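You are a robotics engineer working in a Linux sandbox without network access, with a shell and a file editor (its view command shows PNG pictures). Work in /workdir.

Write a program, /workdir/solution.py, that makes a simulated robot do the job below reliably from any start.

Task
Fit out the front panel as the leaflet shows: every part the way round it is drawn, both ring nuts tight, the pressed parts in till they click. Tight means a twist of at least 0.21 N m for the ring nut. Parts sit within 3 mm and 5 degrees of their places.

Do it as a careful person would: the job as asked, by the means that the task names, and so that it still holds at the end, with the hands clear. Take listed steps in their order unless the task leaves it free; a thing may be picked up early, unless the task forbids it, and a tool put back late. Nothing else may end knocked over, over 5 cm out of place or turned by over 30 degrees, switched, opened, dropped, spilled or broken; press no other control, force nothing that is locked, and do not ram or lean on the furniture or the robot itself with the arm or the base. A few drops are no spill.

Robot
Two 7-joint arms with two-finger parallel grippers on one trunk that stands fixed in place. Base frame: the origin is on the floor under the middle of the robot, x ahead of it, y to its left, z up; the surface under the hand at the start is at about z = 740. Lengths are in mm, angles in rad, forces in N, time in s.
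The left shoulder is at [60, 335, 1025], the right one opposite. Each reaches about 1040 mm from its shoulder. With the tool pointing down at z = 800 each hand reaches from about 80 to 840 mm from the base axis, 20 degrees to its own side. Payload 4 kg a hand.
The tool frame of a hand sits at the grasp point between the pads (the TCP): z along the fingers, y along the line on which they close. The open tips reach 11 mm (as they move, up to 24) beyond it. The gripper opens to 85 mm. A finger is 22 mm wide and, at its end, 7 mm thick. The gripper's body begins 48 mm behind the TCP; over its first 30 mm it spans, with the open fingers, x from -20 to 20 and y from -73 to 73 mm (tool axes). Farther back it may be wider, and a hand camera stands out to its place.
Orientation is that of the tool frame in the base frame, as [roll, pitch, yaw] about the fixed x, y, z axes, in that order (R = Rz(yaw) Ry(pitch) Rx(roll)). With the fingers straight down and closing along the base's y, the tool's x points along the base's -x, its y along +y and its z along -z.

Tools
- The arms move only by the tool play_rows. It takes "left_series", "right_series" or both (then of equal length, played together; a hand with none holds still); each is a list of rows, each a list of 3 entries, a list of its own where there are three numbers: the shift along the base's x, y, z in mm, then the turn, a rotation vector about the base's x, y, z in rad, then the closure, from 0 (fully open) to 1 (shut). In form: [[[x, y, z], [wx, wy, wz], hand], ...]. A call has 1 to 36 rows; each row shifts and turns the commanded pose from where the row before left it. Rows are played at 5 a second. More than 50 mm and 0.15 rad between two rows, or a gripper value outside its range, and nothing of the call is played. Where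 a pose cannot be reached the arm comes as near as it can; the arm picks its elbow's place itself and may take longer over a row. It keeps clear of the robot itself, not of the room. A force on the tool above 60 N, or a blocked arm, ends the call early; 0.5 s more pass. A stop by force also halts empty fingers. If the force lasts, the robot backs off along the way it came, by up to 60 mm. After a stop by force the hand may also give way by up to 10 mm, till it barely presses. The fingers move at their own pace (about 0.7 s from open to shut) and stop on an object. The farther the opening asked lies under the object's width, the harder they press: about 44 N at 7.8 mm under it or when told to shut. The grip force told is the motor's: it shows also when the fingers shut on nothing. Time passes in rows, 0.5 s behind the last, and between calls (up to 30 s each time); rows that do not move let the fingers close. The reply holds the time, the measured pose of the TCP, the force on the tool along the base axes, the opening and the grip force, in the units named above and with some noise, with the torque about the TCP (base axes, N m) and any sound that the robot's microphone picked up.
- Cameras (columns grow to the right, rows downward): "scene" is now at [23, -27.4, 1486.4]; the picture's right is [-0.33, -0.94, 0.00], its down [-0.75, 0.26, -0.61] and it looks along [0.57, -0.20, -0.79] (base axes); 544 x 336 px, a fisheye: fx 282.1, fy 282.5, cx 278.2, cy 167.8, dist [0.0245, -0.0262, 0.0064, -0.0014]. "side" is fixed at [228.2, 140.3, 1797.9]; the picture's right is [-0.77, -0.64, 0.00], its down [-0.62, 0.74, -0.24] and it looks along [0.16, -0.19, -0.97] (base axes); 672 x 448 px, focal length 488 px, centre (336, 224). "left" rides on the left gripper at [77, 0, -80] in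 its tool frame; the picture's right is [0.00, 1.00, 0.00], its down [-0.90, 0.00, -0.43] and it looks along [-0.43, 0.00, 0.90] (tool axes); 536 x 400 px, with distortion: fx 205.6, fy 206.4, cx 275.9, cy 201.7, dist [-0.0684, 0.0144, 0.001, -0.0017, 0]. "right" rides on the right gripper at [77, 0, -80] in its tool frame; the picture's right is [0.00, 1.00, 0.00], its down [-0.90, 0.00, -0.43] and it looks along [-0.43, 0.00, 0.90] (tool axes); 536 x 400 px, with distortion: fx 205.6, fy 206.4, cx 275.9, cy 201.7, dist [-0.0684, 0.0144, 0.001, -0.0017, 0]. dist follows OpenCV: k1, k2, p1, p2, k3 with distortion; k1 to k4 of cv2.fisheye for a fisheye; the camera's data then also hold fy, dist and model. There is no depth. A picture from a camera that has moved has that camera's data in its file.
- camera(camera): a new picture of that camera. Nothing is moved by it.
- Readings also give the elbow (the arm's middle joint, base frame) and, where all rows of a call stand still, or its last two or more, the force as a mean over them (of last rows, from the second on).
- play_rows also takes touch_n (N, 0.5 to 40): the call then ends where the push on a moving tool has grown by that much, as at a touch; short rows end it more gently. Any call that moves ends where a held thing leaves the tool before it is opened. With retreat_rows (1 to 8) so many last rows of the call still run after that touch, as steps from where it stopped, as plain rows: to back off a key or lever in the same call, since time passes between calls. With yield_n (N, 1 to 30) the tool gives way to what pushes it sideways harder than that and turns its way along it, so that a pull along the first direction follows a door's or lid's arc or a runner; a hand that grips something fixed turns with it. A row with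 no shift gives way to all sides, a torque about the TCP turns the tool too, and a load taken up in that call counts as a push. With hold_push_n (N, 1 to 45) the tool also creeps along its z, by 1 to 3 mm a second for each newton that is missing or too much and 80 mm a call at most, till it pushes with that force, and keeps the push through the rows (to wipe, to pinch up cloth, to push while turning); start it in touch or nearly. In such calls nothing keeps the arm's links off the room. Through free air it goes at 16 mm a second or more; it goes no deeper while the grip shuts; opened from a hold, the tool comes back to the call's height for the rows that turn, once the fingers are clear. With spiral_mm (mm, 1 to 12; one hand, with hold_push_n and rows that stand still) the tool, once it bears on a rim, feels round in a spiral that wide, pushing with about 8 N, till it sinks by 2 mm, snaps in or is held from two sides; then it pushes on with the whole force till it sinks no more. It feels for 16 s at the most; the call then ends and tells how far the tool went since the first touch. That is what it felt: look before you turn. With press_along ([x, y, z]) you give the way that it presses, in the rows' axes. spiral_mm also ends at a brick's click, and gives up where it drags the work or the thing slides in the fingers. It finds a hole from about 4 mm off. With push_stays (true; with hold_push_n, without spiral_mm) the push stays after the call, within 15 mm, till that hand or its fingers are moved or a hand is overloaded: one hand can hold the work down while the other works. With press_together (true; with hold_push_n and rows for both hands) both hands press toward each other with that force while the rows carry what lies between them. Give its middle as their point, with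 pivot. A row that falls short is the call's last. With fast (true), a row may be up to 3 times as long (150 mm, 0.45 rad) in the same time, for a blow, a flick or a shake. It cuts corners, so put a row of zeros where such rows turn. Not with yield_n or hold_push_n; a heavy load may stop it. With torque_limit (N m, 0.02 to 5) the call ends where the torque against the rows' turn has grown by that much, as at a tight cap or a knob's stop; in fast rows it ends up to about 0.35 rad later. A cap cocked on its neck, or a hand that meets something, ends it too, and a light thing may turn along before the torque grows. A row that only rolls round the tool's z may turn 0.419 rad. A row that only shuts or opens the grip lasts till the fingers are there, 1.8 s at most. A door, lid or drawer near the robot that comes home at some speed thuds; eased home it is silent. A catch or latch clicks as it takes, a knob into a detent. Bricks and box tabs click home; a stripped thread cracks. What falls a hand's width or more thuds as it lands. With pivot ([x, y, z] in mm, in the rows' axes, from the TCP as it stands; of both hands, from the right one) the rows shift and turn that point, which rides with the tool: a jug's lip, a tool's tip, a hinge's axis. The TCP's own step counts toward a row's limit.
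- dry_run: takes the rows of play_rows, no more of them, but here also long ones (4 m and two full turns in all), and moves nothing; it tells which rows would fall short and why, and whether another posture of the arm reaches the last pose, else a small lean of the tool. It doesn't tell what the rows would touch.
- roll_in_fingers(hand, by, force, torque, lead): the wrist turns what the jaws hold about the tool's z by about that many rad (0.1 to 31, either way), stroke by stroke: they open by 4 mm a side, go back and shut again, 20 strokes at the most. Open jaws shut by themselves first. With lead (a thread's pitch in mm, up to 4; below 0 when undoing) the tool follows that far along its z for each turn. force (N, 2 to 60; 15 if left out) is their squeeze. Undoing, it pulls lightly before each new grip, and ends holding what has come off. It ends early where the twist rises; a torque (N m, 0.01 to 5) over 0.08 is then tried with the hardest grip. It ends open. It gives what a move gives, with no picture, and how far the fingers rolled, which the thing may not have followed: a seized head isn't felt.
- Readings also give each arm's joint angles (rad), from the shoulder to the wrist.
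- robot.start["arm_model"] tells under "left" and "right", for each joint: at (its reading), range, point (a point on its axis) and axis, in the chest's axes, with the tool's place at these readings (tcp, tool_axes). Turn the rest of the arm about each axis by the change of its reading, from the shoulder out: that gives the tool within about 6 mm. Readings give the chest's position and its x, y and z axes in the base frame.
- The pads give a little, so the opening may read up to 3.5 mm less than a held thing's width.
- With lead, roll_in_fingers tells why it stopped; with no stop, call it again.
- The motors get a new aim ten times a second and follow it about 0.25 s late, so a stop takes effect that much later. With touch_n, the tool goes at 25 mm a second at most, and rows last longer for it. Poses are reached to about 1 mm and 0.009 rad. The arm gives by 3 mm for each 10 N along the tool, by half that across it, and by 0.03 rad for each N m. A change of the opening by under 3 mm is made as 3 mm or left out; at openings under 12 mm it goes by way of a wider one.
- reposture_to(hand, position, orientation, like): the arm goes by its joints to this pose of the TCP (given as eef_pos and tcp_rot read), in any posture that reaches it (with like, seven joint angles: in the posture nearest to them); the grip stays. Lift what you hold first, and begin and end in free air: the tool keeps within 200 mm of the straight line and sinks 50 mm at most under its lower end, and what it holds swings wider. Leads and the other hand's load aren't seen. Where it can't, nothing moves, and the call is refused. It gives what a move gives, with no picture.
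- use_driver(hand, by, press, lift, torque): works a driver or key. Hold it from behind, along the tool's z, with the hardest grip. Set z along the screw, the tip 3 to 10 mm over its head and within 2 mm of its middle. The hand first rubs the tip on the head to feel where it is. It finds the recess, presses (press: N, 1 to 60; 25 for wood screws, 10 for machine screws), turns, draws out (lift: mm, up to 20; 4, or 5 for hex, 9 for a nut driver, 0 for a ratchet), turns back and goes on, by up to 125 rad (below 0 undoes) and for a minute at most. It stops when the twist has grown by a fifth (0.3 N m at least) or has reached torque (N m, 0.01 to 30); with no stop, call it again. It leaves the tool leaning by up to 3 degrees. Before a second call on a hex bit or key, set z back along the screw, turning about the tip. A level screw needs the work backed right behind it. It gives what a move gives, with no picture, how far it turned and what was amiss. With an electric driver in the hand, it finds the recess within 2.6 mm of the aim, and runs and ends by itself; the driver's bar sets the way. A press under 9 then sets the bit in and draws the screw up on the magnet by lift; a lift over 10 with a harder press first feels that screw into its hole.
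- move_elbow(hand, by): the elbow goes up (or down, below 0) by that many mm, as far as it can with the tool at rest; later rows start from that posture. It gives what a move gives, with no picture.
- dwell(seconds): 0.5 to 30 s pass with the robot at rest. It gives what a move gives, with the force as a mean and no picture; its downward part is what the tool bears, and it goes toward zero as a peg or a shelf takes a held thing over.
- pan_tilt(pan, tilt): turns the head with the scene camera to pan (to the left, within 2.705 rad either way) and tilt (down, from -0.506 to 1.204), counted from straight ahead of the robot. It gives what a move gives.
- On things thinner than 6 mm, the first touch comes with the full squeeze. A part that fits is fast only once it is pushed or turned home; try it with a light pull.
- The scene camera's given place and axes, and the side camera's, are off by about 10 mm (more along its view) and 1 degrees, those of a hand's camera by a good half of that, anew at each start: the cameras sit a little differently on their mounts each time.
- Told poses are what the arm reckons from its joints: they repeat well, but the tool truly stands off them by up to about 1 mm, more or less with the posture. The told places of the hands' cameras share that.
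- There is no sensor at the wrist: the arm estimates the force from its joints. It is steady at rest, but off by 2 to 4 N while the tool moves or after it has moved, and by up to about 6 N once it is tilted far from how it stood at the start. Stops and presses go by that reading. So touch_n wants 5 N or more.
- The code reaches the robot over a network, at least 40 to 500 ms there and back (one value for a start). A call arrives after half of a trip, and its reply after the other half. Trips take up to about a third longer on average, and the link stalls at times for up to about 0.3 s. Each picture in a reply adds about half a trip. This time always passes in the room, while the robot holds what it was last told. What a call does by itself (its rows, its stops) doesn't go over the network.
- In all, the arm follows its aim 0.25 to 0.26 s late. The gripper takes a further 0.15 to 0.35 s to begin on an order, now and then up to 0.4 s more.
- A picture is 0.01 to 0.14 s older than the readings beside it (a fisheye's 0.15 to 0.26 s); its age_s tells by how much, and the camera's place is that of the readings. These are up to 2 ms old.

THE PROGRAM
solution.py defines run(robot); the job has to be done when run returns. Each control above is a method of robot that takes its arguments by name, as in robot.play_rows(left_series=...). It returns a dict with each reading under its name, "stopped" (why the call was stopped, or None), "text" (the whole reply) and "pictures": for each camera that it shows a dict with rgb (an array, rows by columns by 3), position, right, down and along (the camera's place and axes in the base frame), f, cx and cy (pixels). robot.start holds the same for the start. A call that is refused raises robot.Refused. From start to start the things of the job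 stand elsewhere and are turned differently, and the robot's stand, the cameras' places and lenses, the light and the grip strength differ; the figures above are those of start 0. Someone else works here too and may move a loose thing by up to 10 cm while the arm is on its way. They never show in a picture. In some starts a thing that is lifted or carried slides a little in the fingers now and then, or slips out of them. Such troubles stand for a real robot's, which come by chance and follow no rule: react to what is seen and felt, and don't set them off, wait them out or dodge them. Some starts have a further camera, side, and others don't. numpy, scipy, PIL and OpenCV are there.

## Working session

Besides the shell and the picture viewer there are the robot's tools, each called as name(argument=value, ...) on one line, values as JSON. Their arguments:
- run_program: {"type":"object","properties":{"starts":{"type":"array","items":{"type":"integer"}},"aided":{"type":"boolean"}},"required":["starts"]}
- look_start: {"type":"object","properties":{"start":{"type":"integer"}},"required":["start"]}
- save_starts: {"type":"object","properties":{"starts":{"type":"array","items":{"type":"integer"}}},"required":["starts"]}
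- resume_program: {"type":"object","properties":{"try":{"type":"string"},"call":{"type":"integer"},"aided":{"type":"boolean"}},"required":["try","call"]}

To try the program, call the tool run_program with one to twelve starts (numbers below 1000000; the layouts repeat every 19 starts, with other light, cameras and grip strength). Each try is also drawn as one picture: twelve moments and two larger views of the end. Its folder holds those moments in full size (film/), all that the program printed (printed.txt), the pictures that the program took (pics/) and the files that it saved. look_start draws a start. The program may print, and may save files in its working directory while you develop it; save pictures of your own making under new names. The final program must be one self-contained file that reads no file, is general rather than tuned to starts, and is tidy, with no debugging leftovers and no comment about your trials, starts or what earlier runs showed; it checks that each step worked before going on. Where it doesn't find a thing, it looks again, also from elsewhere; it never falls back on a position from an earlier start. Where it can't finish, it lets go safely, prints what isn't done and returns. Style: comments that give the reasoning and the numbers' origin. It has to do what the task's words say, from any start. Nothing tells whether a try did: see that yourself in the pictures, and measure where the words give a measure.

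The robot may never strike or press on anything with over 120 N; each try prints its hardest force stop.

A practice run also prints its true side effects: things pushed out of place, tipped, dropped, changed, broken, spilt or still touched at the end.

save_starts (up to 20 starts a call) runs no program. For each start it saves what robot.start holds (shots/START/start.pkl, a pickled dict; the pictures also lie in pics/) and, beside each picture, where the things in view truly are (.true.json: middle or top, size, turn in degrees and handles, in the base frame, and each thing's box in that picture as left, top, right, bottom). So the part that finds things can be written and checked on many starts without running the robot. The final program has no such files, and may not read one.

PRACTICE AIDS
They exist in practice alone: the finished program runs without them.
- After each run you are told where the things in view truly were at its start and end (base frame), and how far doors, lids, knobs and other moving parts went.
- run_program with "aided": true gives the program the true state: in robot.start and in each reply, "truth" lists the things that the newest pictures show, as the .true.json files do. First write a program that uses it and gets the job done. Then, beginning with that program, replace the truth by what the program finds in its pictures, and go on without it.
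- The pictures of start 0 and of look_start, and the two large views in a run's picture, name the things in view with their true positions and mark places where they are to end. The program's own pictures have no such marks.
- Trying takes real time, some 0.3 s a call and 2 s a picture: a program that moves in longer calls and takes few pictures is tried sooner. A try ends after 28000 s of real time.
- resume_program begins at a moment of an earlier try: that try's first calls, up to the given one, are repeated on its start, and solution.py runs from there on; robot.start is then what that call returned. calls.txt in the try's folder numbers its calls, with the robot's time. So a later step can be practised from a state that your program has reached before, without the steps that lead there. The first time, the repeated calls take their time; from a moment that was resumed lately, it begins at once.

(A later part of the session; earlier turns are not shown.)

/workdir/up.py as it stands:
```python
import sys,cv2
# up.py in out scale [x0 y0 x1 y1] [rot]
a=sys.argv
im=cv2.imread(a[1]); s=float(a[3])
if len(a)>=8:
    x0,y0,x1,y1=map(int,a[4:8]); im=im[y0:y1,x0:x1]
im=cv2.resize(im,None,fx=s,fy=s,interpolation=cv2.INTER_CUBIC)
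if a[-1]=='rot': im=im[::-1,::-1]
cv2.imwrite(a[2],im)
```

run_program(starts=[0], aided=true)

```text
start 0: the program ran to its end; ended at 230 s after 171 calls; force stops 0; side effects: none; picture: runs/004_start0/film.png
truly, at the start (base frame, mm): black insulating ring middle [420.0, -222.0, 759.0], turned 2.0 degrees; red insulating ring middle [416.0, -282.0, 759.0], turned 170.0 degrees; vent louvre middle [574.0, 99.0, 765.0], turned -73.0 degrees; current meter middle [345.0, 145.0, 768.0], turned 104.0 degrees; rocker switch middle [514.0, 215.0, 762.0], turned -132.0 degrees; green lamp middle [435.0, 311.0, 746.0], turned -137.0 degrees; yellow lamp middle [547.0, -160.0, 761.0], turned -4.0 degrees; dust cap middle [351.0, 38.0, 763.0], turned -108.0 degrees; dust cap middle [385.0, 274.0, 748.0], turned 86.0 degrees; white scale ring middle [583.0, -205.0, 759.0], turned -90.0 degrees; blue scale ring middle [568.0, -294.0, 759.0], turned 149.0 degrees; pointer knob middle [553.0, -411.0, 748.0], turned -43.0 degrees; pointer knob middle [457.0, 47.0, 763.0], turned -61.0 degrees; ring nut middle [423.0, -345.0, 760.0], turned -90.0 degrees; ring nut middle [503.0, -345.0, 760.0], turned -90.0 degrees; panel plate middle [498.0, -60.0, 783.0], turned -90.0 degrees
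truly, at the end (base frame, mm): black insulating ring middle [420.0, -222.0, 759.0], turned 2.0 degrees; red insulating ring middle [416.0, -282.0, 759.0], turned 170.0 degrees; vent louvre middle [574.0, 99.0, 765.0], turned -73.0 degrees; current meter middle [350.0, 129.0, 768.0], turned 107.0 degrees; rocker switch middle [514.0, 215.0, 762.0], turned -132.0 degrees; green lamp middle [435.0, 311.0, 746.0], turned -137.0 degrees; yellow lamp middle [547.0, -160.0, 761.0], turned -4.0 degrees; dust cap middle [351.0, 38.0, 763.0], turned -108.0 degrees; dust cap middle [385.0, 274.0, 748.0], turned 86.0 degrees; white scale ring middle [583.0, -205.0, 759.0], turned -90.0 degrees; blue scale ring middle [568.0, -294.0, 759.0], turned 149.0 degrees; pointer knob middle [553.0, -411.0, 748.0], turned -43.0 degrees; pointer knob middle [457.0, 47.0, 763.0], turned -61.0 degrees; ring nut middle [423.0, -345.0, 760.0], turned -90.0 degrees; ring nut middle [503.0, -345.0, 760.0], turned -90.0 degrees; panel plate middle [498.0, -60.0, 783.0], turned -90.0 degrees
0.0 32.1 None
pre g=1 120.8 [427.8, -59.4, 819.9] [-0.0036 -0.      0.0016] [-0.1, -0.2, 0.3] 0.0 32.0 None
  touch 125.0 [428.2, -59.6, 806.9] [-0.0036 -0.      0.0016] [-0.5, 0.1, 0.3] 0.0 33.8 stopped in row 17 (left hand): the force on the tool changed by as much as was asked; the commanded pose now lies on the row's line, as far along as the tool got
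  dwell 126.3 [428.2, -59.8, 806.9] [-0.0036 -0.      0.0016] [-0.4, -0.3, -0.3] 0.0 31.7 None
pre g=1 131.6 [428.2, -19.9, 834.7] [-0.0016 -0.      0.0016] [0.0, -0.2, -0.7] 0.0 31.8 None
  touch 134.8 [428.3, -19.8, 826.9] [-0.0016  0.002   0.0016] [-0.5, 0.7, 1.5] 0.0 34.6 stopped in row 12 (left hand): the force on the tool changed by as much as was asked; the commanded pose now lies on the row's line, as far along as the tool got
  dwell 136.0 [428.4, -19.9, 826.9] [-0.0016  0.002   0.0016] [-0.4, 0.5, 0.9] 0.0 33.9 None
pre g=1 143.0 [540.2, -17.7, 835.2] [-0.0016 -0.      0.0016] [-0.3, 0.4, -1.3] 0.0 32.2 None
  touch 146.3 [541.0, -17.4, 827.0] [-0.0016  0.002   0.0016] [0.1, 1.0, 1.1] 0.0 34.4 stopped in row 12 (left hand): the force on the tool changed by as much as was asked; the commanded pose now lies on the row's line, as far along as the tool got
  dwell 147.6 [541.1, -17.5, 827.0] [-0.0016  0.002   0.0016] [0.2, 0.8, 0.5] 0.0 31.9 None
pre g=1 156.3 [487.3, 126.1, 810.4] [-0.0016 -0.      0.0006] [-0.6, -0.5, -0.6] 0.0 31.7 None
  touch 160.3 [487.1, 125.6, 797.9] [-0.0016 -0.      0.0006] [0.8, 0.6, 0.4] 0.0 31.9 stopped in row 17 (left hand): the force on the tool changed by as much as was asked; the commanded pose now lies on the row's line, as far along as the tool got
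  dwell 161.6 [487.2, 125.4, 797.9] [-0.0016 -0.      0.0006] [0.9, 0.3, -0.2] 0.0 31.8 None
[0.4, 0.887, -0.719, 1.159, 0.56, 1.283, 2.061]
[0.403, 1.004, -0.688, 1.063, 0.597, 1.258, 2.128]
[0.426, 0.871, -0.695, 1.379, 0.581, 1.103, 1.927]
[0.52, 0.819, -0.426, 1.164, 0.326, 1.22, 1.004]
[0.504, 0.939, -0.405, 1.077, 0.349, 1.187, 1.054]
[0.565, 0.799, -0.41, 1.386, 0.347, 1.03, 0.899]
[0.271, 1.061, -1.189, 1.147, 0.949, 1.478, 3.06]
[0.251, 1.269, -1.381, 1.058, 1.216, 1.562, 3.06]
[0.223, 1.206, -1.405, 1.375, 1.185, 1.491, 2.789]
[0.251, 1.461, -1.841, 1.318, 1.524, 1.859, 3.061]
[0.251, 1.461, -1.84, 1.318, 1.524, 1.859, 3.061]
[0.278, 1.534, -1.967, 1.321, 1.63, 1.963, 3.065]
stopped stopped in row 18 (right hand): the arm was blocked (upper arm on something outside); the commanded pose is now the measured one
```

```bash
cd /workdir; cut -c1-170 runs/004_start0/printed.txt | head -100
```

```text
arr [358. 220.   0.] 4.8 [357.8, 220.1, 800.6] [ 0.0066  0.003  -0.0004] [-0.2, -0.3, -0.4] 85.3 0.0 None
zero 5.7 [357.9, 220.0, 801.0] [ 0.0066  0.002  -0.0004] [-0.5, 0.0, -0.4] 85.3 0.0 None
zero 6.6 [357.8, 220.0, 801.0] [ 0.0066  0.002  -0.0004] [-0.5, 0.0, -0.5] 85.3 0.1 None
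step[0.3, 0, 0] 7.6 [358.8, 219.5, 801.0] [ 0.0066  0.002  -0.0004] [-1.1, 0.3, -1.5] 85.3 0.1 None
step[0.3, 0, 0] 8.5 [358.8, 219.6, 801.1] [ 0.0066  0.002  -0.0004] [-1.2, 0.2, -1.4] 85.3 0.1 None
step[0.3, 0, 0] 9.5 [358.8, 219.5, 801.1] [ 0.0066  0.002  -0.0004] [-1.2, 0.3, -1.5] 85.3 0.1 None
step[0.3, 0, 0] 10.5 [359.8, 219.3, 800.8] [ 0.0066  0.002  -0.0004] [-0.5, 0.3, -0.6] 85.3 0.1 None
step[-0.3, 0, 0] 11.4 [359.8, 219.3, 800.9] [ 0.0066  0.002  -0.0004] [-0.5, 0.2, -0.6] 85.3 0.1 None
step[-0.3, 0, 0] 12.3 [358.8, 219.4, 801.0] [ 0.0066  0.002  -0.0004] [-1.2, 0.4, -1.2] 85.3 0.1 None
step[-0.3, 0, 0] 13.3 [358.8, 219.4, 801.0] [ 0.0066  0.002  -0.0004] [-1.2, 0.4, -1.2] 85.3 0.2 None
step[-0.3, 0, 0] 14.2 [358.8, 219.4, 801.0] [ 0.0066  0.002  -0.0004] [-1.2, 0.4, -1.3] 85.3 0.1 None
step[0, 0.3, 0] 15.2 [358.8, 219.4, 801.0] [ 0.0066  0.002  -0.0004] [-1.2, 0.4, -1.3] 85.3 0.1 None
step[0, 0.3, 0] 16.1 [358.8, 219.4, 801.0] [ 0.0066  0.002  -0.0004] [-1.2, 0.3, -1.3] 85.3 0.0 None
step[0, 0.3, 0] 17.1 [358.2, 220.5, 800.9] [ 0.0066  0.002  -0.0004] [-0.6, 0.4, 0.7] 85.3 0.0 None
step[0, 0.3, 0] 18.0 [358.3, 220.0, 800.8] [ 0.0066  0.002  -0.0004] [-0.2, -0.2, 0.7] 85.3 0.0 None
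step[0, -0.3, 0] 19.0 [358.3, 220.0, 800.8] [ 0.0066  0.002  -0.0004] [-0.2, -0.2, 0.6] 85.3 0.0 None
step[0, -0.3, 0] 19.9 [358.3, 220.0, 800.8] [ 0.0066  0.002  -0.0004] [-0.1, -0.2, 0.7] 85.3 0.0 None
step[0, -0.3, 0] 20.9 [358.3, 220.0, 800.8] [ 0.0066  0.002  -0.0004] [-0.2, -0.2, 0.8] 85.3 0.1 None
step[0, -0.3, 0] 21.8 [358.3, 219.3, 801.0] [ 0.0066  0.002  -0.0004] [-0.4, -0.2, 0.0] 85.3 0.0 None
rot[0, 0, 0.004] 22.8 [358.3, 219.3, 801.0] [ 0.0066  0.002  -0.0004] [-0.4, -0.1, 0.0] 85.3 0.0 None
rot[0, 0, 0.004] 23.7 [358.3, 219.3, 801.0] [0.0066 0.002  0.0086] [-0.3, 0.1, -1.6] 85.3 0.0 None
rot[0, 0, 0.004] 24.7 [358.4, 219.3, 801.1] [0.0066 0.002  0.0086] [-0.3, 0.1, -1.6] 85.3 0.0 None
rot[0, 0, -0.004] 25.6 [358.3, 219.3, 801.0] [0.0066 0.002  0.0086] [-0.3, 0.1, -1.6] 85.3 0.1 None
rot[0, 0, -0.004] 26.5 [358.3, 219.3, 801.0] [0.0066 0.002  0.0086] [-0.3, 0.1, -1.6] 85.3 0.1 None
rot[0, 0, -0.004] 27.5 [358.4, 219.3, 801.1] [0.0066 0.002  0.0004] [-0.5, -0.5, -0.7] 85.3 0.2 None
pre g=0 30.6 [357.6, 219.7, 786.2] [-0.0046 -0.005  -0.0006] [-0.5, 0.3, -0.1] 85.3 0.1 None
  touch 36.2 [357.8, 219.4, 765.5] [-0.0066 -0.004   0.0006] [-0.1, 0.4, 0.5] 85.3 0.2 stopped in row 24 (left hand): the force on the tool changed by as much as was aske
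  dwell 37.4 [358.1, 219.3, 765.6] [-0.0066 -0.004   0.0006] [0.0, 0.2, 0.3] 85.3 0.2 None
pre g=0.15 42.2 [357.7, 220.6, 786.2] [-0.0016  0.004   0.0006] [1.1, 0.2, -0.1] 72.4 0.1 None
  touch 46.7 [358.0, 220.0, 770.6] [-0.0016  0.004   0.0016] [-0.9, 1.1, 1.5] 72.4 0.5 stopped in row 19 (left hand): the force on the tool changed by as much as was aske
  dwell 47.9 [358.0, 220.0, 770.6] [-0.0016  0.004   0.0016] [-0.9, 1.2, 1.3] 72.4 0.2 None
pre g=0.3 53.0 [357.6, 220.4, 785.9] [0.0066 0.     0.0016] [0.0, 0.8, 0.0] 59.2 0.0 None
  touch 56.7 [357.8, 220.6, 774.2] [0.0056 0.     0.0016] [-1.0, 1.4, 1.1] 59.2 0.1 stopped in row 15 (left hand): the force on the tool changed by as much as was asked; 
  dwell 57.9 [357.9, 220.5, 774.3] [ 0.0056 -0.     -0.0004] [-1.3, 1.4, 1.2] 59.2 0.0 None
pre g=0.45 63.0 [357.6, 219.5, 785.9] [-0.0056 -0.005   0.0016] [-0.9, 0.3, -0.3] 47.3 0.0 None
  touch 66.1 [358.3, 219.2, 776.5] [-0.0036 -0.004   0.0016] [0.6, 0.3, 0.2] 47.3 0.1 stopped in row 12 (left hand): the force on the tool changed by as much as was asked
  dwell 67.4 [358.4, 219.3, 776.5] [-0.0036 -0.004   0.0016] [0.6, 0.5, 0.1] 47.3 0.2 None
pre g=0.6 72.3 [357.7, 219.5, 785.5] [ 0.0066 -0.     -0.0066] [-0.2, -0.2, -0.9] 34.3 0.0 None
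  touch 75.2 [358.2, 219.7, 778.5] [ 0.0056 -0.     -0.0076] [0.2, 1.1, -0.1] 34.3 0.2 stopped in row 11 (left hand): the force on the tool changed by as much as was aske
  dwell 76.5 [358.4, 219.7, 778.5] [ 0.0066 -0.     -0.0066] [0.2, 0.9, -0.5] 34.3 0.3 None
pre g=0.75 81.3 [358.0, 220.3, 786.2] [-0.0026  0.003   0.0016] [-0.3, 0.5, 0.1] 21.1 0.0 None
  touch 84.2 [358.2, 220.8, 779.1] [-0.0026  0.003   0.0016] [-1.2, 0.1, 0.4] 21.1 0.1 stopped in row 11 (left hand): the force on the tool changed by as much as was aske
  dwell 85.4 [358.1, 220.8, 779.1] [-0.0026  0.003   0.0016] [-1.0, 0.0, 0.2] 21.1 0.1 None
pre g=0.85 90.4 [358.2, 219.9, 786.1] [-0.0016  0.002   0.0036] [0.2, 1.1, -0.1] 12.2 0.1 None
  touch 92.8 [358.5, 219.9, 779.4] [-0.0016  0.002   0.0036] [0.9, 0.6, 1.5] 12.2 0.1 stopped in row 8 (left hand): the force on the tool changed by as much as was asked;
  dwell 94.1 [358.6, 219.9, 779.4] [-0.0016  0.002   0.0036] [1.0, 0.7, 1.3] 12.2 0.0 None
pre g=1 99.1 [358.1, 220.6, 785.8] [ 0.0016 -0.002   0.0016] [0.3, 1.3, 0.5] 0.0 32.0 None
  touch 102.0 [358.3, 220.5, 778.9] [ 0.0016 -0.002   0.0016] [-0.2, -0.5, -0.1] 0.0 31.3 stopped in row 10 (left hand): the force on the tool changed by as much as was a
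  dwell 103.2 [358.5, 220.5, 778.9] [ 0.0016 -0.002   0.0016] [-0.1, -0.4, -0.5] 0.0 32.0 None
t: 102.0
left_eef_pos: [358.3, 220.5, 778.9]
left_tcp_rot: [3.14, 0.002, -3.14]
left_ft_force: [-0.2, -0.5, -0.1]
left_wrist_torque: [0.16, -0.02, 0.25]
left_grip_width: 0.0
left_grasp_force: 31.3
left_joint angles: [-0.049, 0.616, -0.539, 2.258, 0.759, 0.449, 2.028]
left_elbow: [299.8, 347.9, 1369.9]
right_eef_pos: [399.6, -449.8, 1099.9]
right_tcp_rot: [3.14, 0.0, 3.141]
right_ft_force: [-0.7, 2.3, 0.1]
right_wrist_torque: [-0.29, -0.17, -0.15]
right_grip_width: 85.3
right_grasp_force: 0.0
right_joint angles: [-1.323, 0.579, -1.667, 1.536, 0.578, 1.653, 2.833]
right_elbow: [103.0, -551.0, 1380.0]
left joints allow a turn about the tool's z of: [1.571, -6.283]
chest position: [-0.1, 0.0, 1024.8]
chest axes: [[1.0, 0.0, 0.0], [0.0, 1.0, 0.0], [0.0, 0.0, 1.0]]
head pan, tilt: [-0.333, 0.918]
stopped in row 10 (left hand): the force on the tool changed by as much as was asked; the commanded pose now lies on the row's line, as far along as the tool got
pre g=1 109.6 [438.0, 339.6, 771.4] [ 0.0016 -0.002   0.0016] [0.5, 0.1, -0.2] 0.0 31.5 None
  touch 112.4 [438.9, 339.6, 763.7] [ 0.0016 -0.002   0.0016] [-0.8, 0.8, 0.3] 0.0 31.7 stopped in row 10 (left hand): the force on the tool changed by as much as was ask
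  dwell 113.6 [439.0, 339.6, 763.8] [ 0.0016 -0.002   0.0016] [-0.9, 0.8, -0.1] 0.0 32.1 None
pre g=1 120.8 [427.8, -59.4, 819.9] [-0.0036 -0.      0.0016] [-0.1, -0.2, 0.3] 0.0 32.0 None
  touch 125.0 [428.2, -59.6, 806.9] [-0.0036 -0.      0.0016] [-0.5, 0.1, 0.3] 0.0 33.8 stopped in row 17 (left hand): the force on the tool changed by as much as was ask
  dwell 126.3 [428.2, -59.8, 806.9] [-0.0036 -0.      0.0016] [-0.4, -0.3, -0.3] 0.0 31.7 None
pre g=1 131.6 [428.2, -19.9, 834.7] [-0.0016 -0.      0.0016] [0.0, -0.2, -0.7] 0.0 31.8 None
  touch 134.8 [428.3, -19.8, 826.9] [-0.0016  0.002   0.0016] [-0.5, 0.7, 1.5] 0.0 34.6 stopped in row 12 (left hand): the force on the tool changed by as much as was ask
  dwell 136.0 [428.4, -19.9, 826.9] [-0.0016  0.002   0.0016] [-0.4, 0.5, 0.9] 0.0 33.9 None
pre g=1 143.0 [540.2, -17.7, 835.2] [-0.0016 -0.      0.0016] [-0.3, 0.4, -1.3] 0.0 32.2 None
  touch 146.3 [541.0, -17.4, 827.0] [-0.0016  0.002   0.0016] [0.1, 1.0, 1.1] 0.0 34.4 stopped in row 12 (left hand): the force on the tool changed by as much as was aske
  dwell 147.6 [541.1, -17.5, 827.0] [-0.0016  0.002   0.0016] [0.2, 0.8, 0.5] 0.0 31.9 None
pre g=1 156.3 [487.3, 126.1, 810.4] [-0.0016 -0.      0.0006] [-0.6, -0.5, -0.6] 0.0 31.7 None
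  touch 160.3 [487.1, 125.6, 797.9] [-0.0016 -0.      0.0006] [0.8, 0.6, 0.4] 0.0 31.9 stopped in row 17 (left hand): the force on the tool changed by as much as was aske
  dwell 161.6 [487.2, 125.4, 797.9] [-0.0016 -0.      0.0006] [0.9, 0.3, -0.2] 0.0 31.8 None
[0.4, 0.887, -0.719, 1.159, 0.56, 1.283, 2.061]
[0.403, 1.004, -0.688, 1.063, 0.597, 1.258, 2.128]
[0.426, 0.871, -0.695, 1.379, 0.581, 1.103, 1.927]
[0.52, 0.819, -0.426, 1.164, 0.326, 1.22, 1.004]
[0.504, 0.939, -0.405, 1.077, 0.349, 1.187, 1.054]
[0.565, 0.799, -0.41, 1.386, 0.347, 1.03, 0.899]
[0.271, 1.061, -1.189, 1.147, 0.949, 1.478, 3.06]
[0.251, 1.269, -1.381, 1.058, 1.216, 1.562, 3.06]
[0.223, 1.206, -1.405, 1.375, 1.185, 1.491, 2.789]
[0.251, 1.461, -1.841, 1.318, 1.524, 1.859, 3.061]
[0.251, 1.461, -1.84, 1.318, 1.524, 1.859, 3.061]
[0.278, 1.534, -1.967, 1.321, 1.63, 1.963, 3.065]
stopped stopped in row 18 (right hand): the arm was blocked (upper arm on something outside); the commanded pose is now the measured one
```

View /workdir/runs/004_start0/film.png

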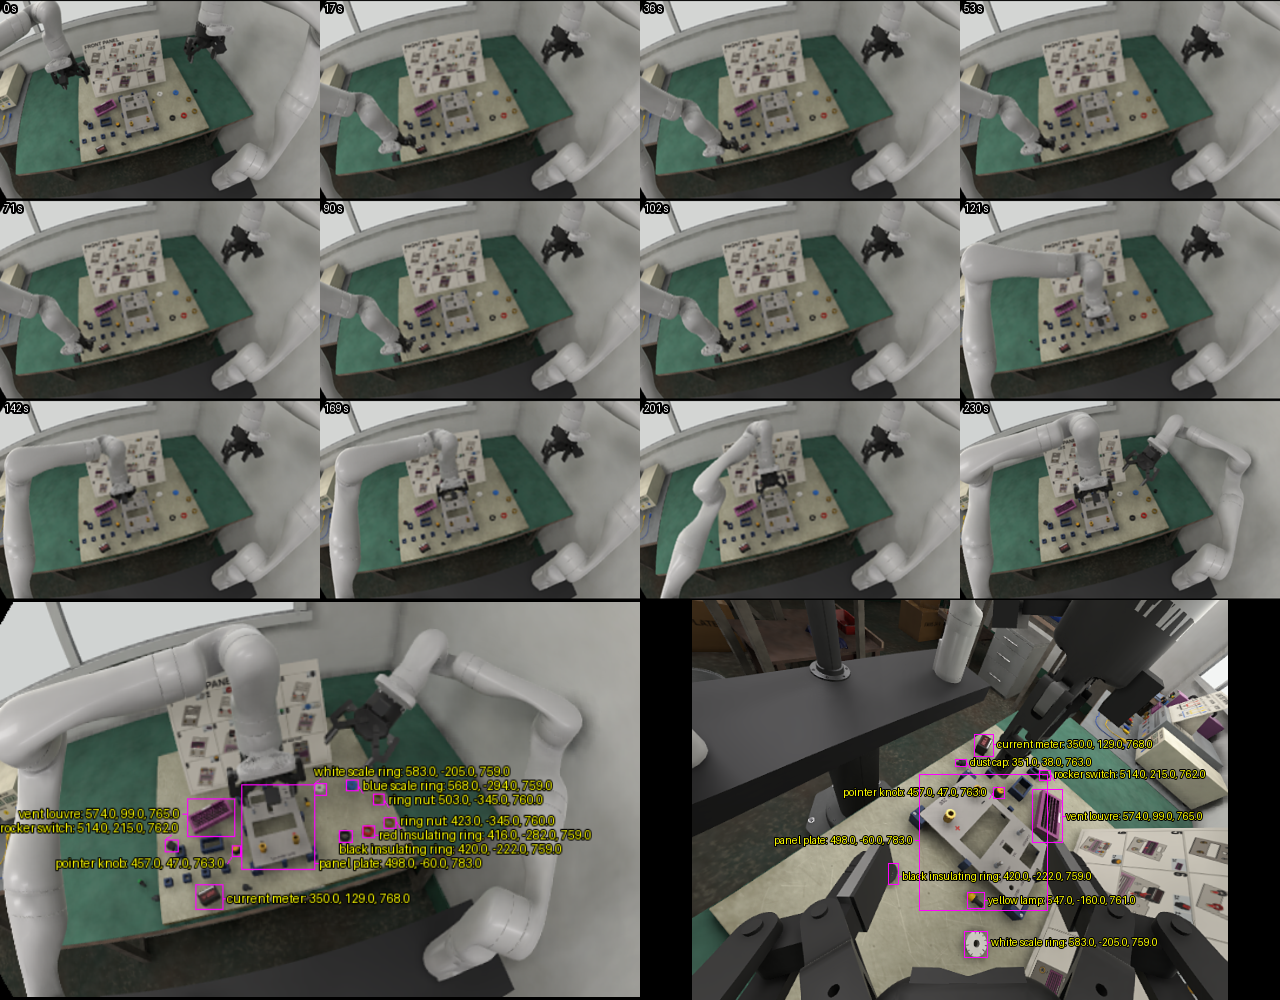

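```bash
cd /workdir; cat > dev/camlib.py <<'E'
import numpy as np, cv2, pickle, glob
from scipy.spatial.transform import Rotation as Rot
def axes(p):
    M=np.array([p['right'],p['down'],p['along']],float).T
    u,_,v=np.linalg.svd(M); return u@v
class Cam:
    def __init__(s,p,corr=np.zeros(6)):
        s.p=p; s.rgb=p['rgb']; s.R0=axes(p); s.t0=np.array(p['position'],float); s.set(corr)
        s.f=np.array([p['f'],p.get('fy',p['f'])]); s.c=np.array([p['cx'],p['cy']]); s.d=np.array(p.get('dist',np.zeros(5))); s.model=p.get('model','radial')
    def set(s,corr):
        s.R=s.R0@Rot.from_rotvec(corr[3:6]).as_matrix(); s.t=s.t0+s.R0@corr[:3]
    def proj(s,X):
        q=(np.asarray(X,float)-s.t)@s.R
        x=q[...,0]/q[...,2]; y=q[...,1]/q[...,2]; r2=x*x+y*y
        if s.model=='fisheye':
            r=np.sqrt(r2)+1e-12; th=np.arctan(r); k=s.d; g=th*(1+k[0]*th**2+k[1]*th**4+k[2]*th**6+k[3]*th**8)/r
            u,v=x*g,y*g
        else:
            k1,k2,p1,p2,k3=s.d; g=1+r2*(k1+r2*(k2+r2*k3))
            u=x*g+2*p1*x*y+p2*(r2+2*x*x); v=y*g+p1*(r2+2*y*y)+2*p2*x*y
        return np.stack([u,v],-1)*s.f+s.c
    def ray(s,uv):
        K=np.array([[s.f[0],0,s.c[0]],[0,s.f[1],s.c[1]],[0,0,1]]); uv=np.asarray(uv,float).reshape(-1,1,2)
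        n=cv2.fisheye.undistortPoints(uv,K,s.d) if s.model=='fisheye' else cv2.undistortPointsIter(uv,K,s.d,None,None,(3,50,1e-9))
        n=n.reshape(-1,2); return np.c_[n,np.ones(len(n))]@s.R.T
    def hit(s,uv,z):
        d=s.ray(uv); return s.t+d*((z-s.t[2])/d[:,2])[:,None]
    def ortho(s,c,hx,hy,z,ppm):
        xs=c[0]+hx-(np.arange(int(2*hx*ppm))+.5)/ppm; ys=c[1]+hy-(np.arange(int(2*hy*ppm))+.5)/ppm
        X=np.stack(np.broadcast_arrays(xs[:,None],ys[None,:],z),-1)
        uv=s.proj(X).astype('f4'); return cv2.remap(s.rgb,uv[...,0],uv[...,1],cv2.INTER_CUBIC)
def load(f): return pickle.load(open(f,'rb'))
def save(f,rgb): cv2.imwrite(f,np.ascontiguousarray(rgb[:,:,::-1]))
E
cat > dev/ba.py <<'E'
import sys; sys.path.insert(0,'dev')
from camlib import *
from scipy.optimize import least_squares
fs=sorted(glob.glob('runs/004_start0/cal_*.pkl'))
D=[load(f) for f in fs]; C=[Cam(d['pic']) for d in D]
for d,c in list(zip(D,C))[:4]:
    R=Rot.from_euler('xyz',d['left_tcp_rot']).as_matrix(); print(np.round(R.T@(c.t-d['left_eef_pos']),2),np.round(R.T@c.R,4).tolist())
ims=[c.ortho([498,-60],125,85,783,1.6) for c in C[:18]]
save('v/a.png',np.vstack([np.hstack(ims[i*6:i*6+6]) for i in range(3)]))
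E
python3 dev/ba.py; python3 up.py runs/004_start0/other.png v/b.png 3
```

```text
[ 77.94  -0.28 -80.96] [[0.0001, -0.9029, -0.4298], [1.0, 0.0001, -0.0002], [0.0002, -0.4298, 0.9029]]
[ 77.9  -0.3 -80.6] [[0.0019, -0.9033, -0.429], [1.0, 0.0017, 0.0009], [-0.0001, -0.429, 0.9033]]
[ 77.55  -0.5  -80.97] [[0.0019, -0.903, -0.4296], [1.0, 0.0017, 0.0007], [0.0001, -0.4296, 0.903]]
[ 77.64   0.1  -81.25] [[-0.0019, -0.9023, -0.4312], [1.0, -0.0012, -0.0019], [0.0012, -0.4312, 0.9023]]
```

View /workdir/v/a.png

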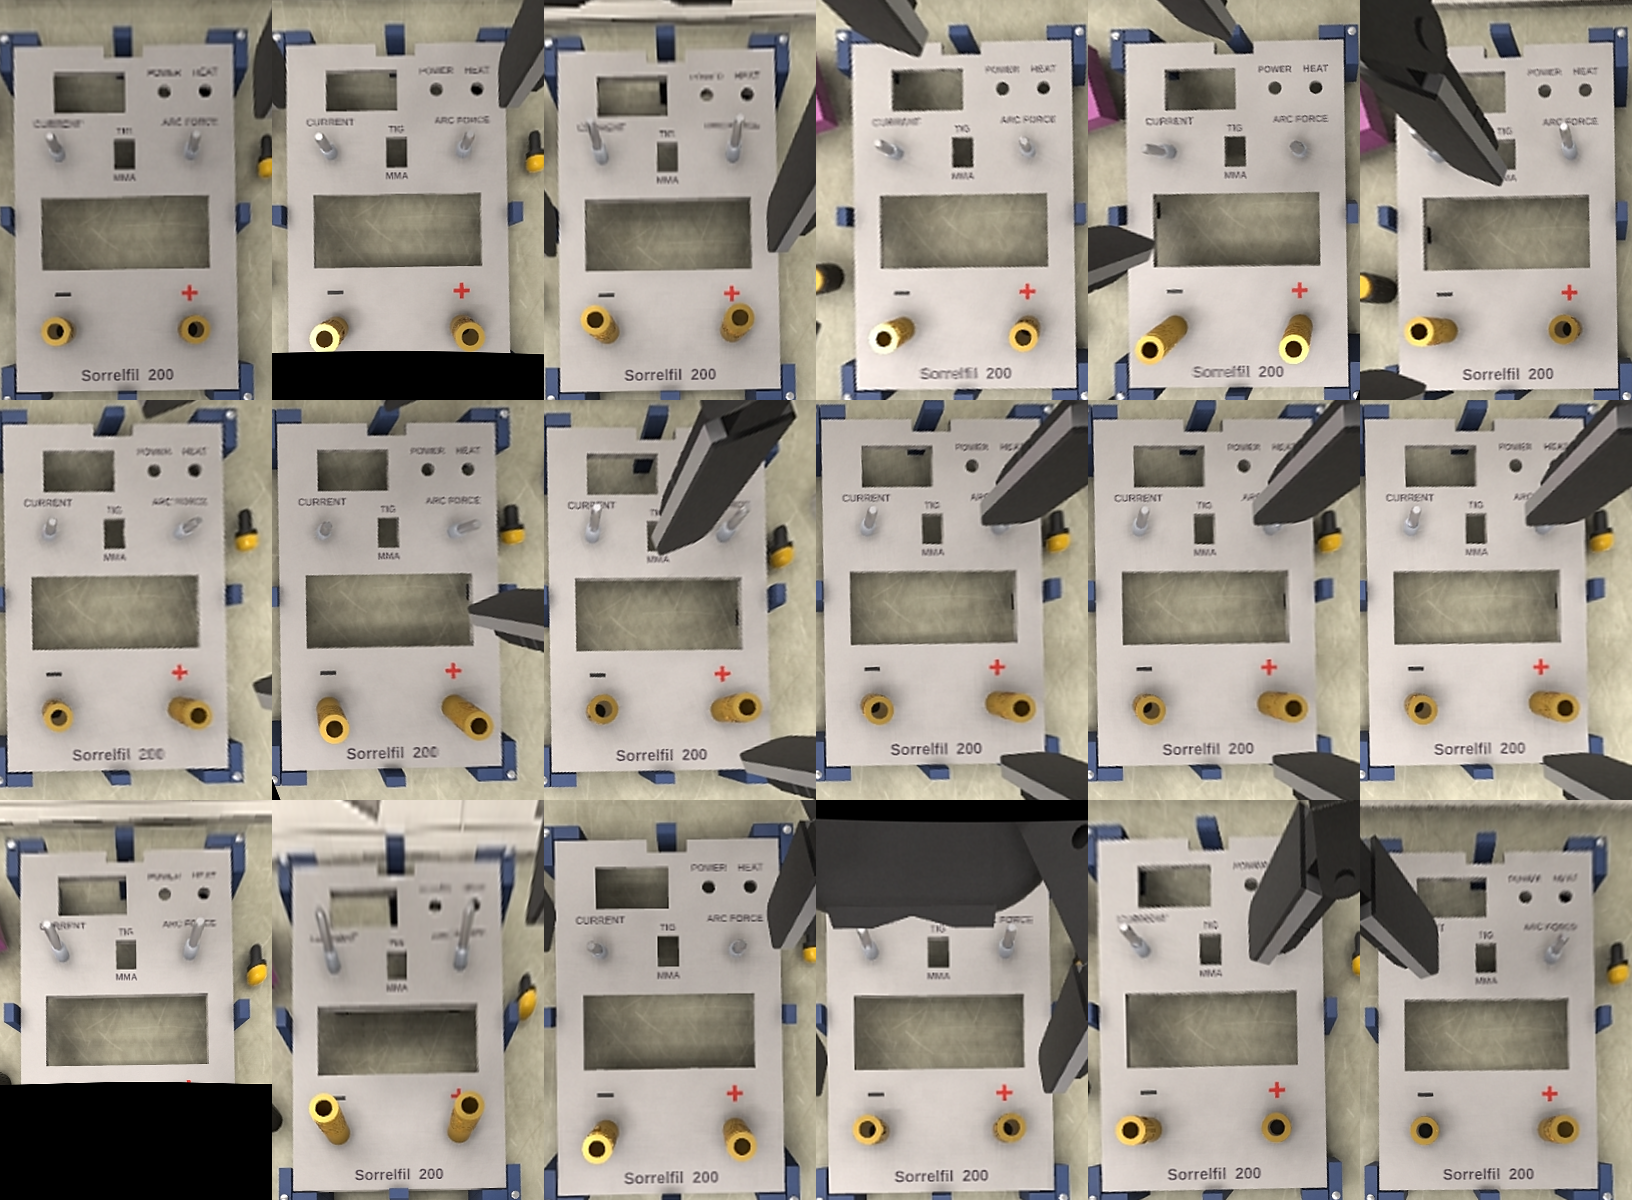

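View /workdir/v/b.png

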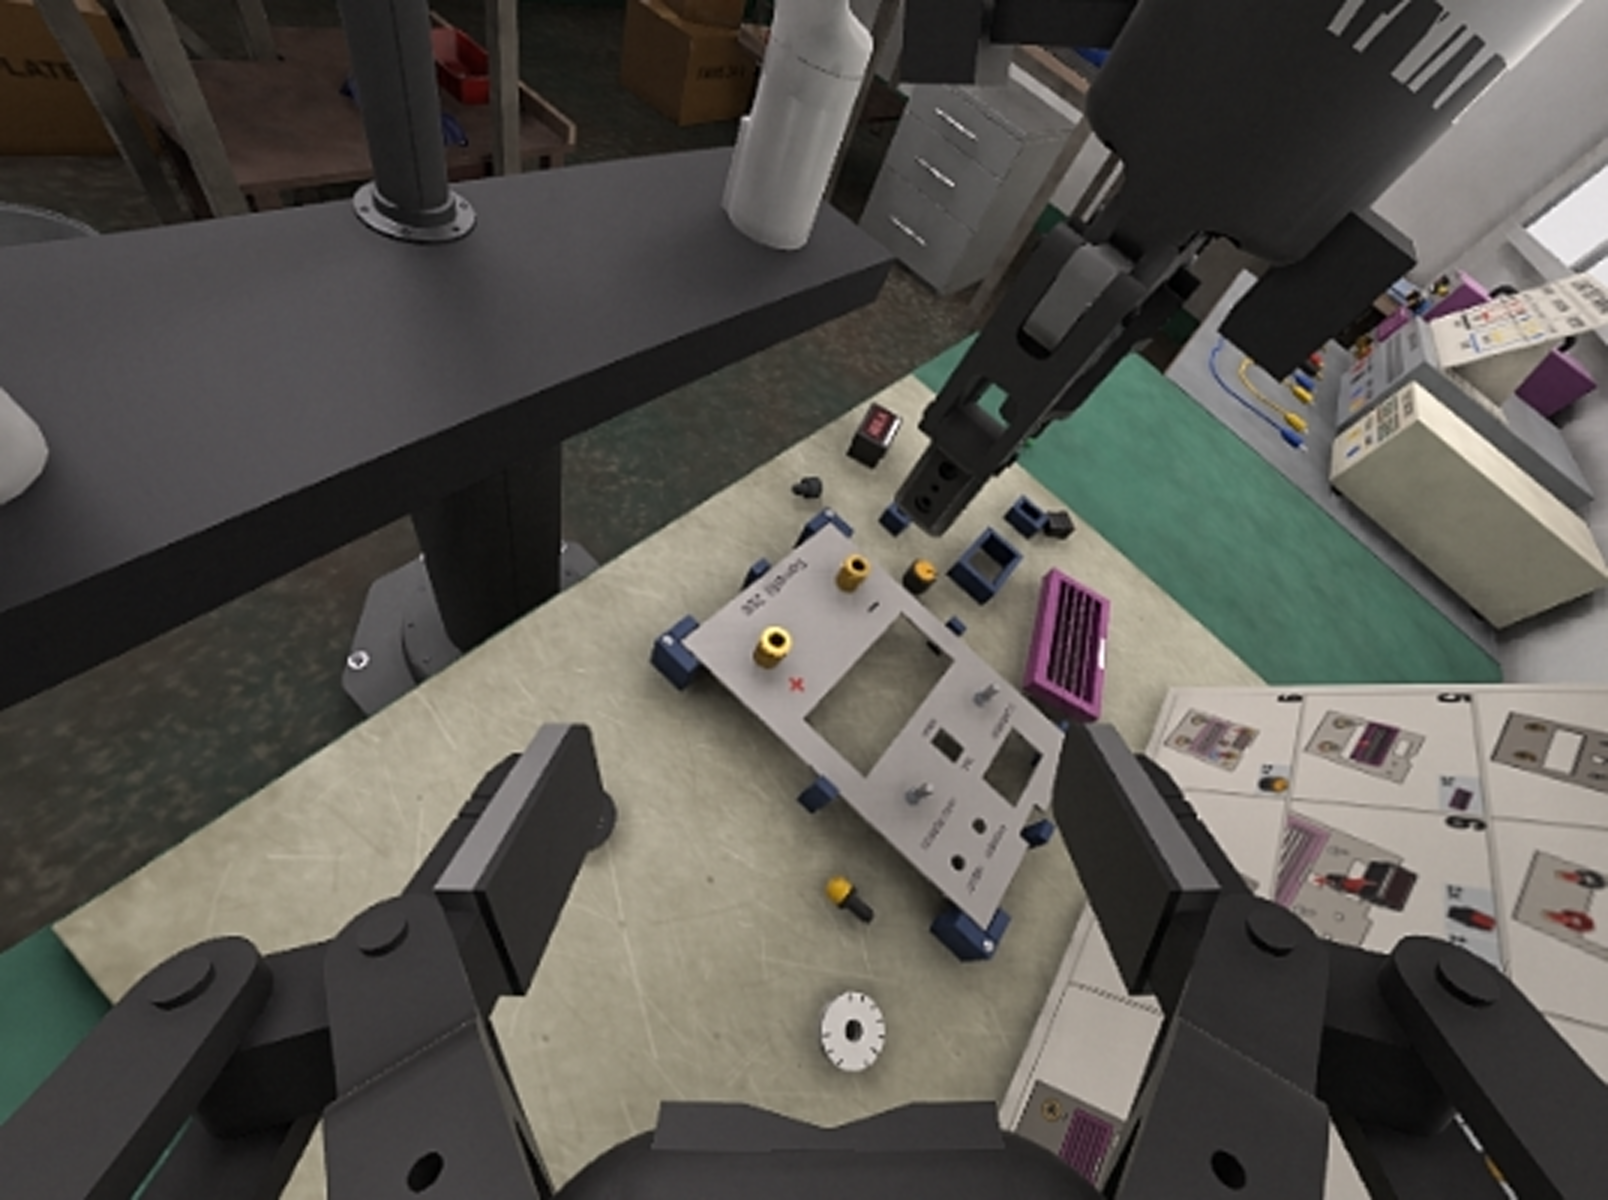

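```bash
cd /workdir; cat > dev/t1.py <<'E'
import sys; sys.path.insert(0,'dev')
from camlib import *
d=load('runs/004_start0/other.pkl'); c=Cam(d['pic'])
R=Rot.from_euler('xyz',d['left_tcp_rot']).as_matrix(); t=np.array(d['left_eef_pos']); print(t,np.round(R,2),d['left_joint angles'])
im=cv2.resize(c.rgb,None,fx=3,fy=3); im=np.clip(255*(im/255.)**.6,0,255).astype('u1')
for q in [(0,0,0),(77,0,-80),(-77,0,-80),(0,0,-48),(0,0,-78),(37,0,-100),(-37,0,-100),(0,42,11),(0,-42,11)]:
    uv=(c.proj(t+R@q)*3+1).astype(int); cv2.circle(im,tuple(uv.tolist()),4,(255,0,0),-1); cv2.putText(im,str(q),tuple(uv.tolist()),0,.5,(255,255,0))
save('v/b.png',im[:700,700:])
E
python3 dev/t1.py
```

```text
[448.2 -60.3 949.6] [[-1. -0. -0.]
 [-0.  1.  0.]
 [ 0.  0. -1.]] [0.271, 0.963, -1.251, 1.225, 0.895, 1.525, 1.763]
```

View /workdir/v/b.png

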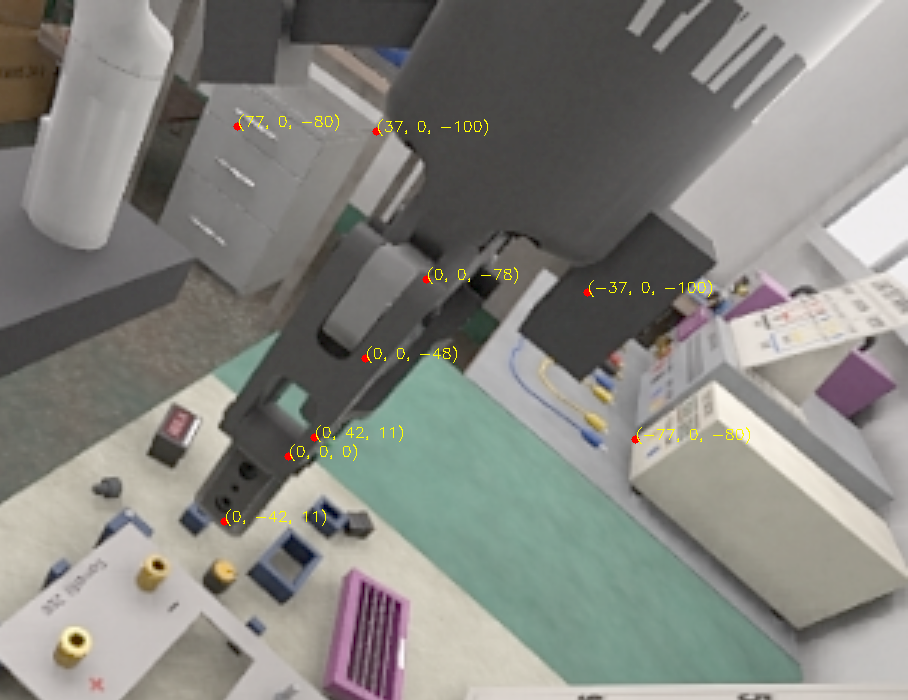

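```bash
cd /workdir; cat > dev/ba.py <<'E'
import sys; sys.path.insert(0,'dev')
from camlib import *
from scipy.optimize import least_squares
from scipy.ndimage import map_coordinates, gaussian_filter1d
fs=sorted(glob.glob('runs/004_start0/cal_*.pkl'))[:18]
D=[load(f) for f in fs]; C=[Cam(d['pic']) for d in D]
P=np.array([498,-60,783.])
# geometry: rects (cx,cy,hx,hy), circles
G0=np.array([0,0,110,70, -10,0,22,52, 80,21,13,22.5, 42,0,9.5,6.5, 80,-25,4, 80,-50,4.])
def edges(G):
    X=[];N=[];I=[]
    for k in range(4):
        cx,cy,hx,hy=G[4*k:4*k+4]; h0=G0[4*k+2:4*k+4]; s=1 if k==0 else -1
        for sg in(1,-1):
            for a in np.linspace(-1,1,int(h0[1]/1.5))*(1-2.5/h0[1]):
                if k==0 and (abs(a*70)<16 or abs(a*70)>48): continue
                X.append([cx+sg*hx,cy+a*hy,0]);N.append([sg*s,0,0]);I.append(k)
            for a in np.linspace(-1,1,int(h0[0]/1.5))*(1-2.5/h0[0]):
                if k==0 and (abs(a*110)<9 or abs(a*110)>88): continue
                X.append([cx+a*hx,cy+sg*hy,0]);N.append([0,sg*s,0]);I.append(k)
    for k in range(2):
        cx,cy,r=G[16+3*k:19+3*k]
        for a in np.arange(12)*np.pi/6:
            X.append([cx+r*np.cos(a),cy+r*np.sin(a),0]);N.append([-np.cos(a),-np.sin(a),0]);I.append(4+k)
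    return np.array(X)+P,np.array(N,float),np.array(I)
def measure(c,X,N,rng):
    uv=c.proj(X); T=np.cross(N,[0,0,1]); t=c.proj(X+T*.5)-uv; n=np.c_[-t[:,1],t[:,0]]; n/=np.linalg.norm(n,axis=1)[:,None]
    n*=np.sign(np.sum(n*(c.proj(X+N*.5)-uv),1))[:,None]
    s=np.arange(-rng-2,rng+2.01,.25)
    im=c.rgb.astype(float)[...,2]
    pr=0
    for o in(-1,0,1):
        q=uv[:,None]+n[:,None]*s[None,:,None]+o*np.c_[-n[:,1],n[:,0]][:,None]
        pr=pr+map_coordinates(im,[q[...,1],q[...,0]],order=1,cval=np.nan)/3
    g=-gaussian_filter1d(pr,2.5,axis=1,order=1)*4
    ok=np.isfinite(g).all(1); g=np.nan_to_num(g)
    i=np.argmax(g[:,8:-8],1)+8; k=np.arange(len(i)); a,b,cc=g[k,i-1],g[k,i],g[k,i+1]
    off=s[i]+.25*.5*(a-cc)/(a-2*b+cc-1e-9)
    ok&=(b>6)&(pr[k,np.maximum(i-8,0)]>95)&(abs(off)<rng)
    return uv+n*off[:,None],n,ok
G=G0.copy()
he=np.zeros(6)
# per-picture poses first
corr=[np.zeros(6) for _ in C]
for rng in(12,8,5,3,2):
    X,N,I=edges(G); M=[]
    for c in C: c.set(he); M.append(measure(c,X,N,rng))
    def f(p):
        r=[]
        for c,(q,n,ok) in zip(C,M):
            c.set(p); r.append(np.sum((c.proj(X)-q)*n,1)[ok])
        return np.concatenate(r)
    r=least_squares(f,he,loss='cauchy',f_scale=rng/3,x_scale=[1,1,1,.005,.005,.005]); he=r.x; print(np.round(he,4),np.median(abs(r.fun)))
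corr=np.tile(he,(len(C),1))
for it in range(4):
    X,N,I=edges(G); M=[]
    for c,k in zip(C,corr): c.set(k); M.append(measure(c,X,N,2.5))
    def f(p):
        GG=np.r_[G0[:4],p[:18]]; X,_,_=edges(GG); r=[]
        for c,(q,n,ok),k in zip(C,M,p[19:].reshape(-1,6)):
            c.set(k); r.append((np.sum((c.proj(X)-q)*n,1)+p[18])[ok])
        return np.concatenate(r)
    r=least_squares(f,np.r_[G[4:],0,corr.ravel()],loss='cauchy',f_scale=.3,x_scale=np.r_[np.ones(19),np.tile([1,1,1,.005,.005,.005],len(C))],max_nfev=12)
    G[4:]=r.x[:18]; corr=r.x[19:].reshape(-1,6); print(np.round(G,2),r.x[18],np.median(abs(r.fun)))
np.set_printoptions(suppress=True,precision=2,linewidth=150)
out=[]
for d,c,k in zip(D,C,corr):
    c.set(k); R=Rot.from_euler('xyz',d['left_tcp_rot']).as_matrix()
    t=R.T@(c.t-d['left_eef_pos']); out.append((c.t,c.R))
    print(k[:3],k[3:]*1000,'| in tool',t,Rot.from_matrix(R.T@c.R).as_euler('zxy')*1000,'told',R.T@(c.t0-d['left_eef_pos']))
pickle.dump(out,open('dev/ba0.pkl','wb'))
E
python3 dev/ba.py
```

```text
[-6.0461e+00  6.2686e+00  8.4660e-01 -1.3200e-02 -3.4000e-03  1.1500e-02] 0.7525345184482948
[-6.5534e+00  7.7973e+00  1.5134e+00 -1.0100e-02 -2.8000e-03  1.5000e-02] 0.5633639992434474
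[-6.6251e+00  7.8204e+00  1.5126e+00 -1.0000e-02 -2.5000e-03  1.4800e-02] 0.529800207482409
[-6.6876e+00  7.8403e+00  1.4655e+00 -9.7000e-03 -2.3000e-03  1.4800e-02] 0.4999138330749844
[-6.7527e+00  7.6048e+00  1.3707e+00 -1.0600e-02 -2.2000e-03  1.4900e-02] 0.4463839438815071
[ 0.000e+00  0.000e+00  1.100e+02  7.000e+01 -1.007e+01  1.000e-01
  2.312e+01  5.308e+01  7.995e+01  2.197e+01  1.311e+01  2.259e+01
  4.001e+01 -4.000e-02  8.940e+00  6.580e+00  7.987e+01 -2.598e+01
  3.810e+00  7.977e+01 -5.177e+01  3.340e+00] -0.052698168256706646 0.10186285467545406
[ 0.000e+00  0.000e+00  1.100e+02  7.000e+01 -1.002e+01  8.000e-02
  2.338e+01  5.341e+01  8.017e+01  2.204e+01  1.336e+01  2.283e+01
  4.006e+01 -1.000e-02  9.800e+00  6.770e+00  8.011e+01 -2.603e+01
  4.100e+00  8.003e+01 -5.202e+01  4.020e+00] 0.14782810789433182 0.08297275108383448
[ 0.000e+00  0.000e+00  1.100e+02  7.000e+01 -1.002e+01  8.000e-02
  2.338e+01  5.341e+01  8.017e+01  2.204e+01  1.336e+01  2.284e+01
  4.006e+01 -1.000e-02  9.800e+00  6.770e+00  8.011e+01 -2.603e+01
  4.100e+00  8.003e+01 -5.202e+01  4.030e+00] 0.14843556361549826 0.08281499469354306
[ 0.000e+00  0.000e+00  1.100e+02  7.000e+01 -1.002e+01  8.000e-02
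  2.338e+01  5.341e+01  8.017e+01  2.204e+01  1.336e+01  2.284e+01
  4.006e+01 -1.000e-02  9.800e+00  6.770e+00  8.011e+01 -2.603e+01
  4.110e+00  8.003e+01 -5.202e+01  4.030e+00] 0.14857896754717353 0.08281149145130623
[-5.77  7.6   0.72] [-11.46  -6.03  12.55] | in tool [ 70.76  -6.05 -83.57] [1583.17    6.25 -455.67] told [ 77.94  -0.28 -80.96]
[-6.44  7.4   0.74] [-11.1   -4.73  13.41] | in tool [ 70.89  -6.72 -83.1 ] [1582.53    3.88 -454.5 ] told [ 77.9  -0.3 -80.6]
[-6.51  7.2   0.75] [-11.8   -3.31  13.87] | in tool [ 70.72  -7.   -83.39] [1582.93    2.64 -455.85] told [ 77.55  -0.5  -80.97]
[-5.75  7.07  0.62] [-11.74  -5.04  14.19] | in tool [ 71.01  -5.66 -83.74] [1586.16    7.08 -457.53] told [ 77.64   0.1  -81.25]
[-5.75  6.99  0.71] [-12.41  -5.18  14.14] | in tool [ 71.53  -5.73 -83.12] [1583.58    4.75 -457.96] told [ 78.16   0.02 -80.74]
[-5.94  6.99  0.78] [-11.46  -4.37  13.88] | in tool [ 71.53  -6.04 -82.95] [1584.64    3.76 -456.42] told [ 78.18  -0.1  -80.65]
[-5.74  8.    0.73] [-11.41  -5.74  13.85] | in tool [ 70.45  -6.05 -83.74] [1582.46    4.43 -454.7 ] told [ 78.    -0.32 -80.97]
[-6.17  7.71  0.68] [-11.11  -3.57  14.57] | in tool [ 70.23  -6.73 -83.45] [1582.75    3.42 -455.53] told [ 77.5   -0.58 -80.75]
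[-5.84  7.51  0.85] [-13.01  -5.47  14.25] | in tool [ 70.58  -6.11 -83.08] [1583.36   10.18 -455.43] told [ 77.73  -0.28 -80.6 ]
[-5.7   7.31  0.8 ] [-12.68  -6.49  13.79] | in tool [ 70.78  -6.14 -83.61] [1582.87    4.93 -456.17] told [ 77.74  -0.45 -81.2 ]
[-5.63  7.34  0.74] [-12.56  -6.65  13.71] | in tool [ 70.96  -5.85 -83.44] [1583.46    7.35 -458.17] told [ 77.9   -0.24 -80.94]
[-5.75  7.66  0.93] [-12.29  -6.81  13.64] | in tool [ 70.77  -5.92 -83.35] [1583.83    6.32 -456.45] told [ 78.09  -0.18 -80.9 ]
[-6.44  6.73  0.67] [-13.35  -4.17  13.76] | in tool [ 71.69  -6.5  -83.47] [1585.95    5.71 -458.16] told [ 78.04  -0.04 -81.17]
[-6.32  6.98  0.62] [-12.8   -3.82  13.3 ] | in tool [ 70.5   -6.87 -83.86] [1583.47    3.33 -453.25] told [ 77.08  -0.56 -81.45]
[-5.88  7.43  0.72] [-11.46  -6.2   14.51] | in tool [ 71.48  -5.51 -84.4 ] [1583.1     5.37 -456.84] told [ 78.51   0.35 -81.85]
[-6.04  7.8   0.61] [-10.38  -5.02  14.14] | in tool [ 70.74  -6.52 -83.74] [1583.07    4.92 -452.27] told [ 78.07  -0.5  -80.95]
[-6.09  7.37  0.29] [-12.31  -4.47  13.69] | in tool [ 71.61  -7.23 -83.57] [1585.41    1.47 -457.76] told [ 78.39  -1.13 -80.67]
[-6.58  7.55  0.81] [-9.72 -3.77 13.7 ] | in tool [ 70.49  -6.95 -83.12] [1582.95    1.81 -454.52] told [ 77.67  -0.39 -80.61]
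```

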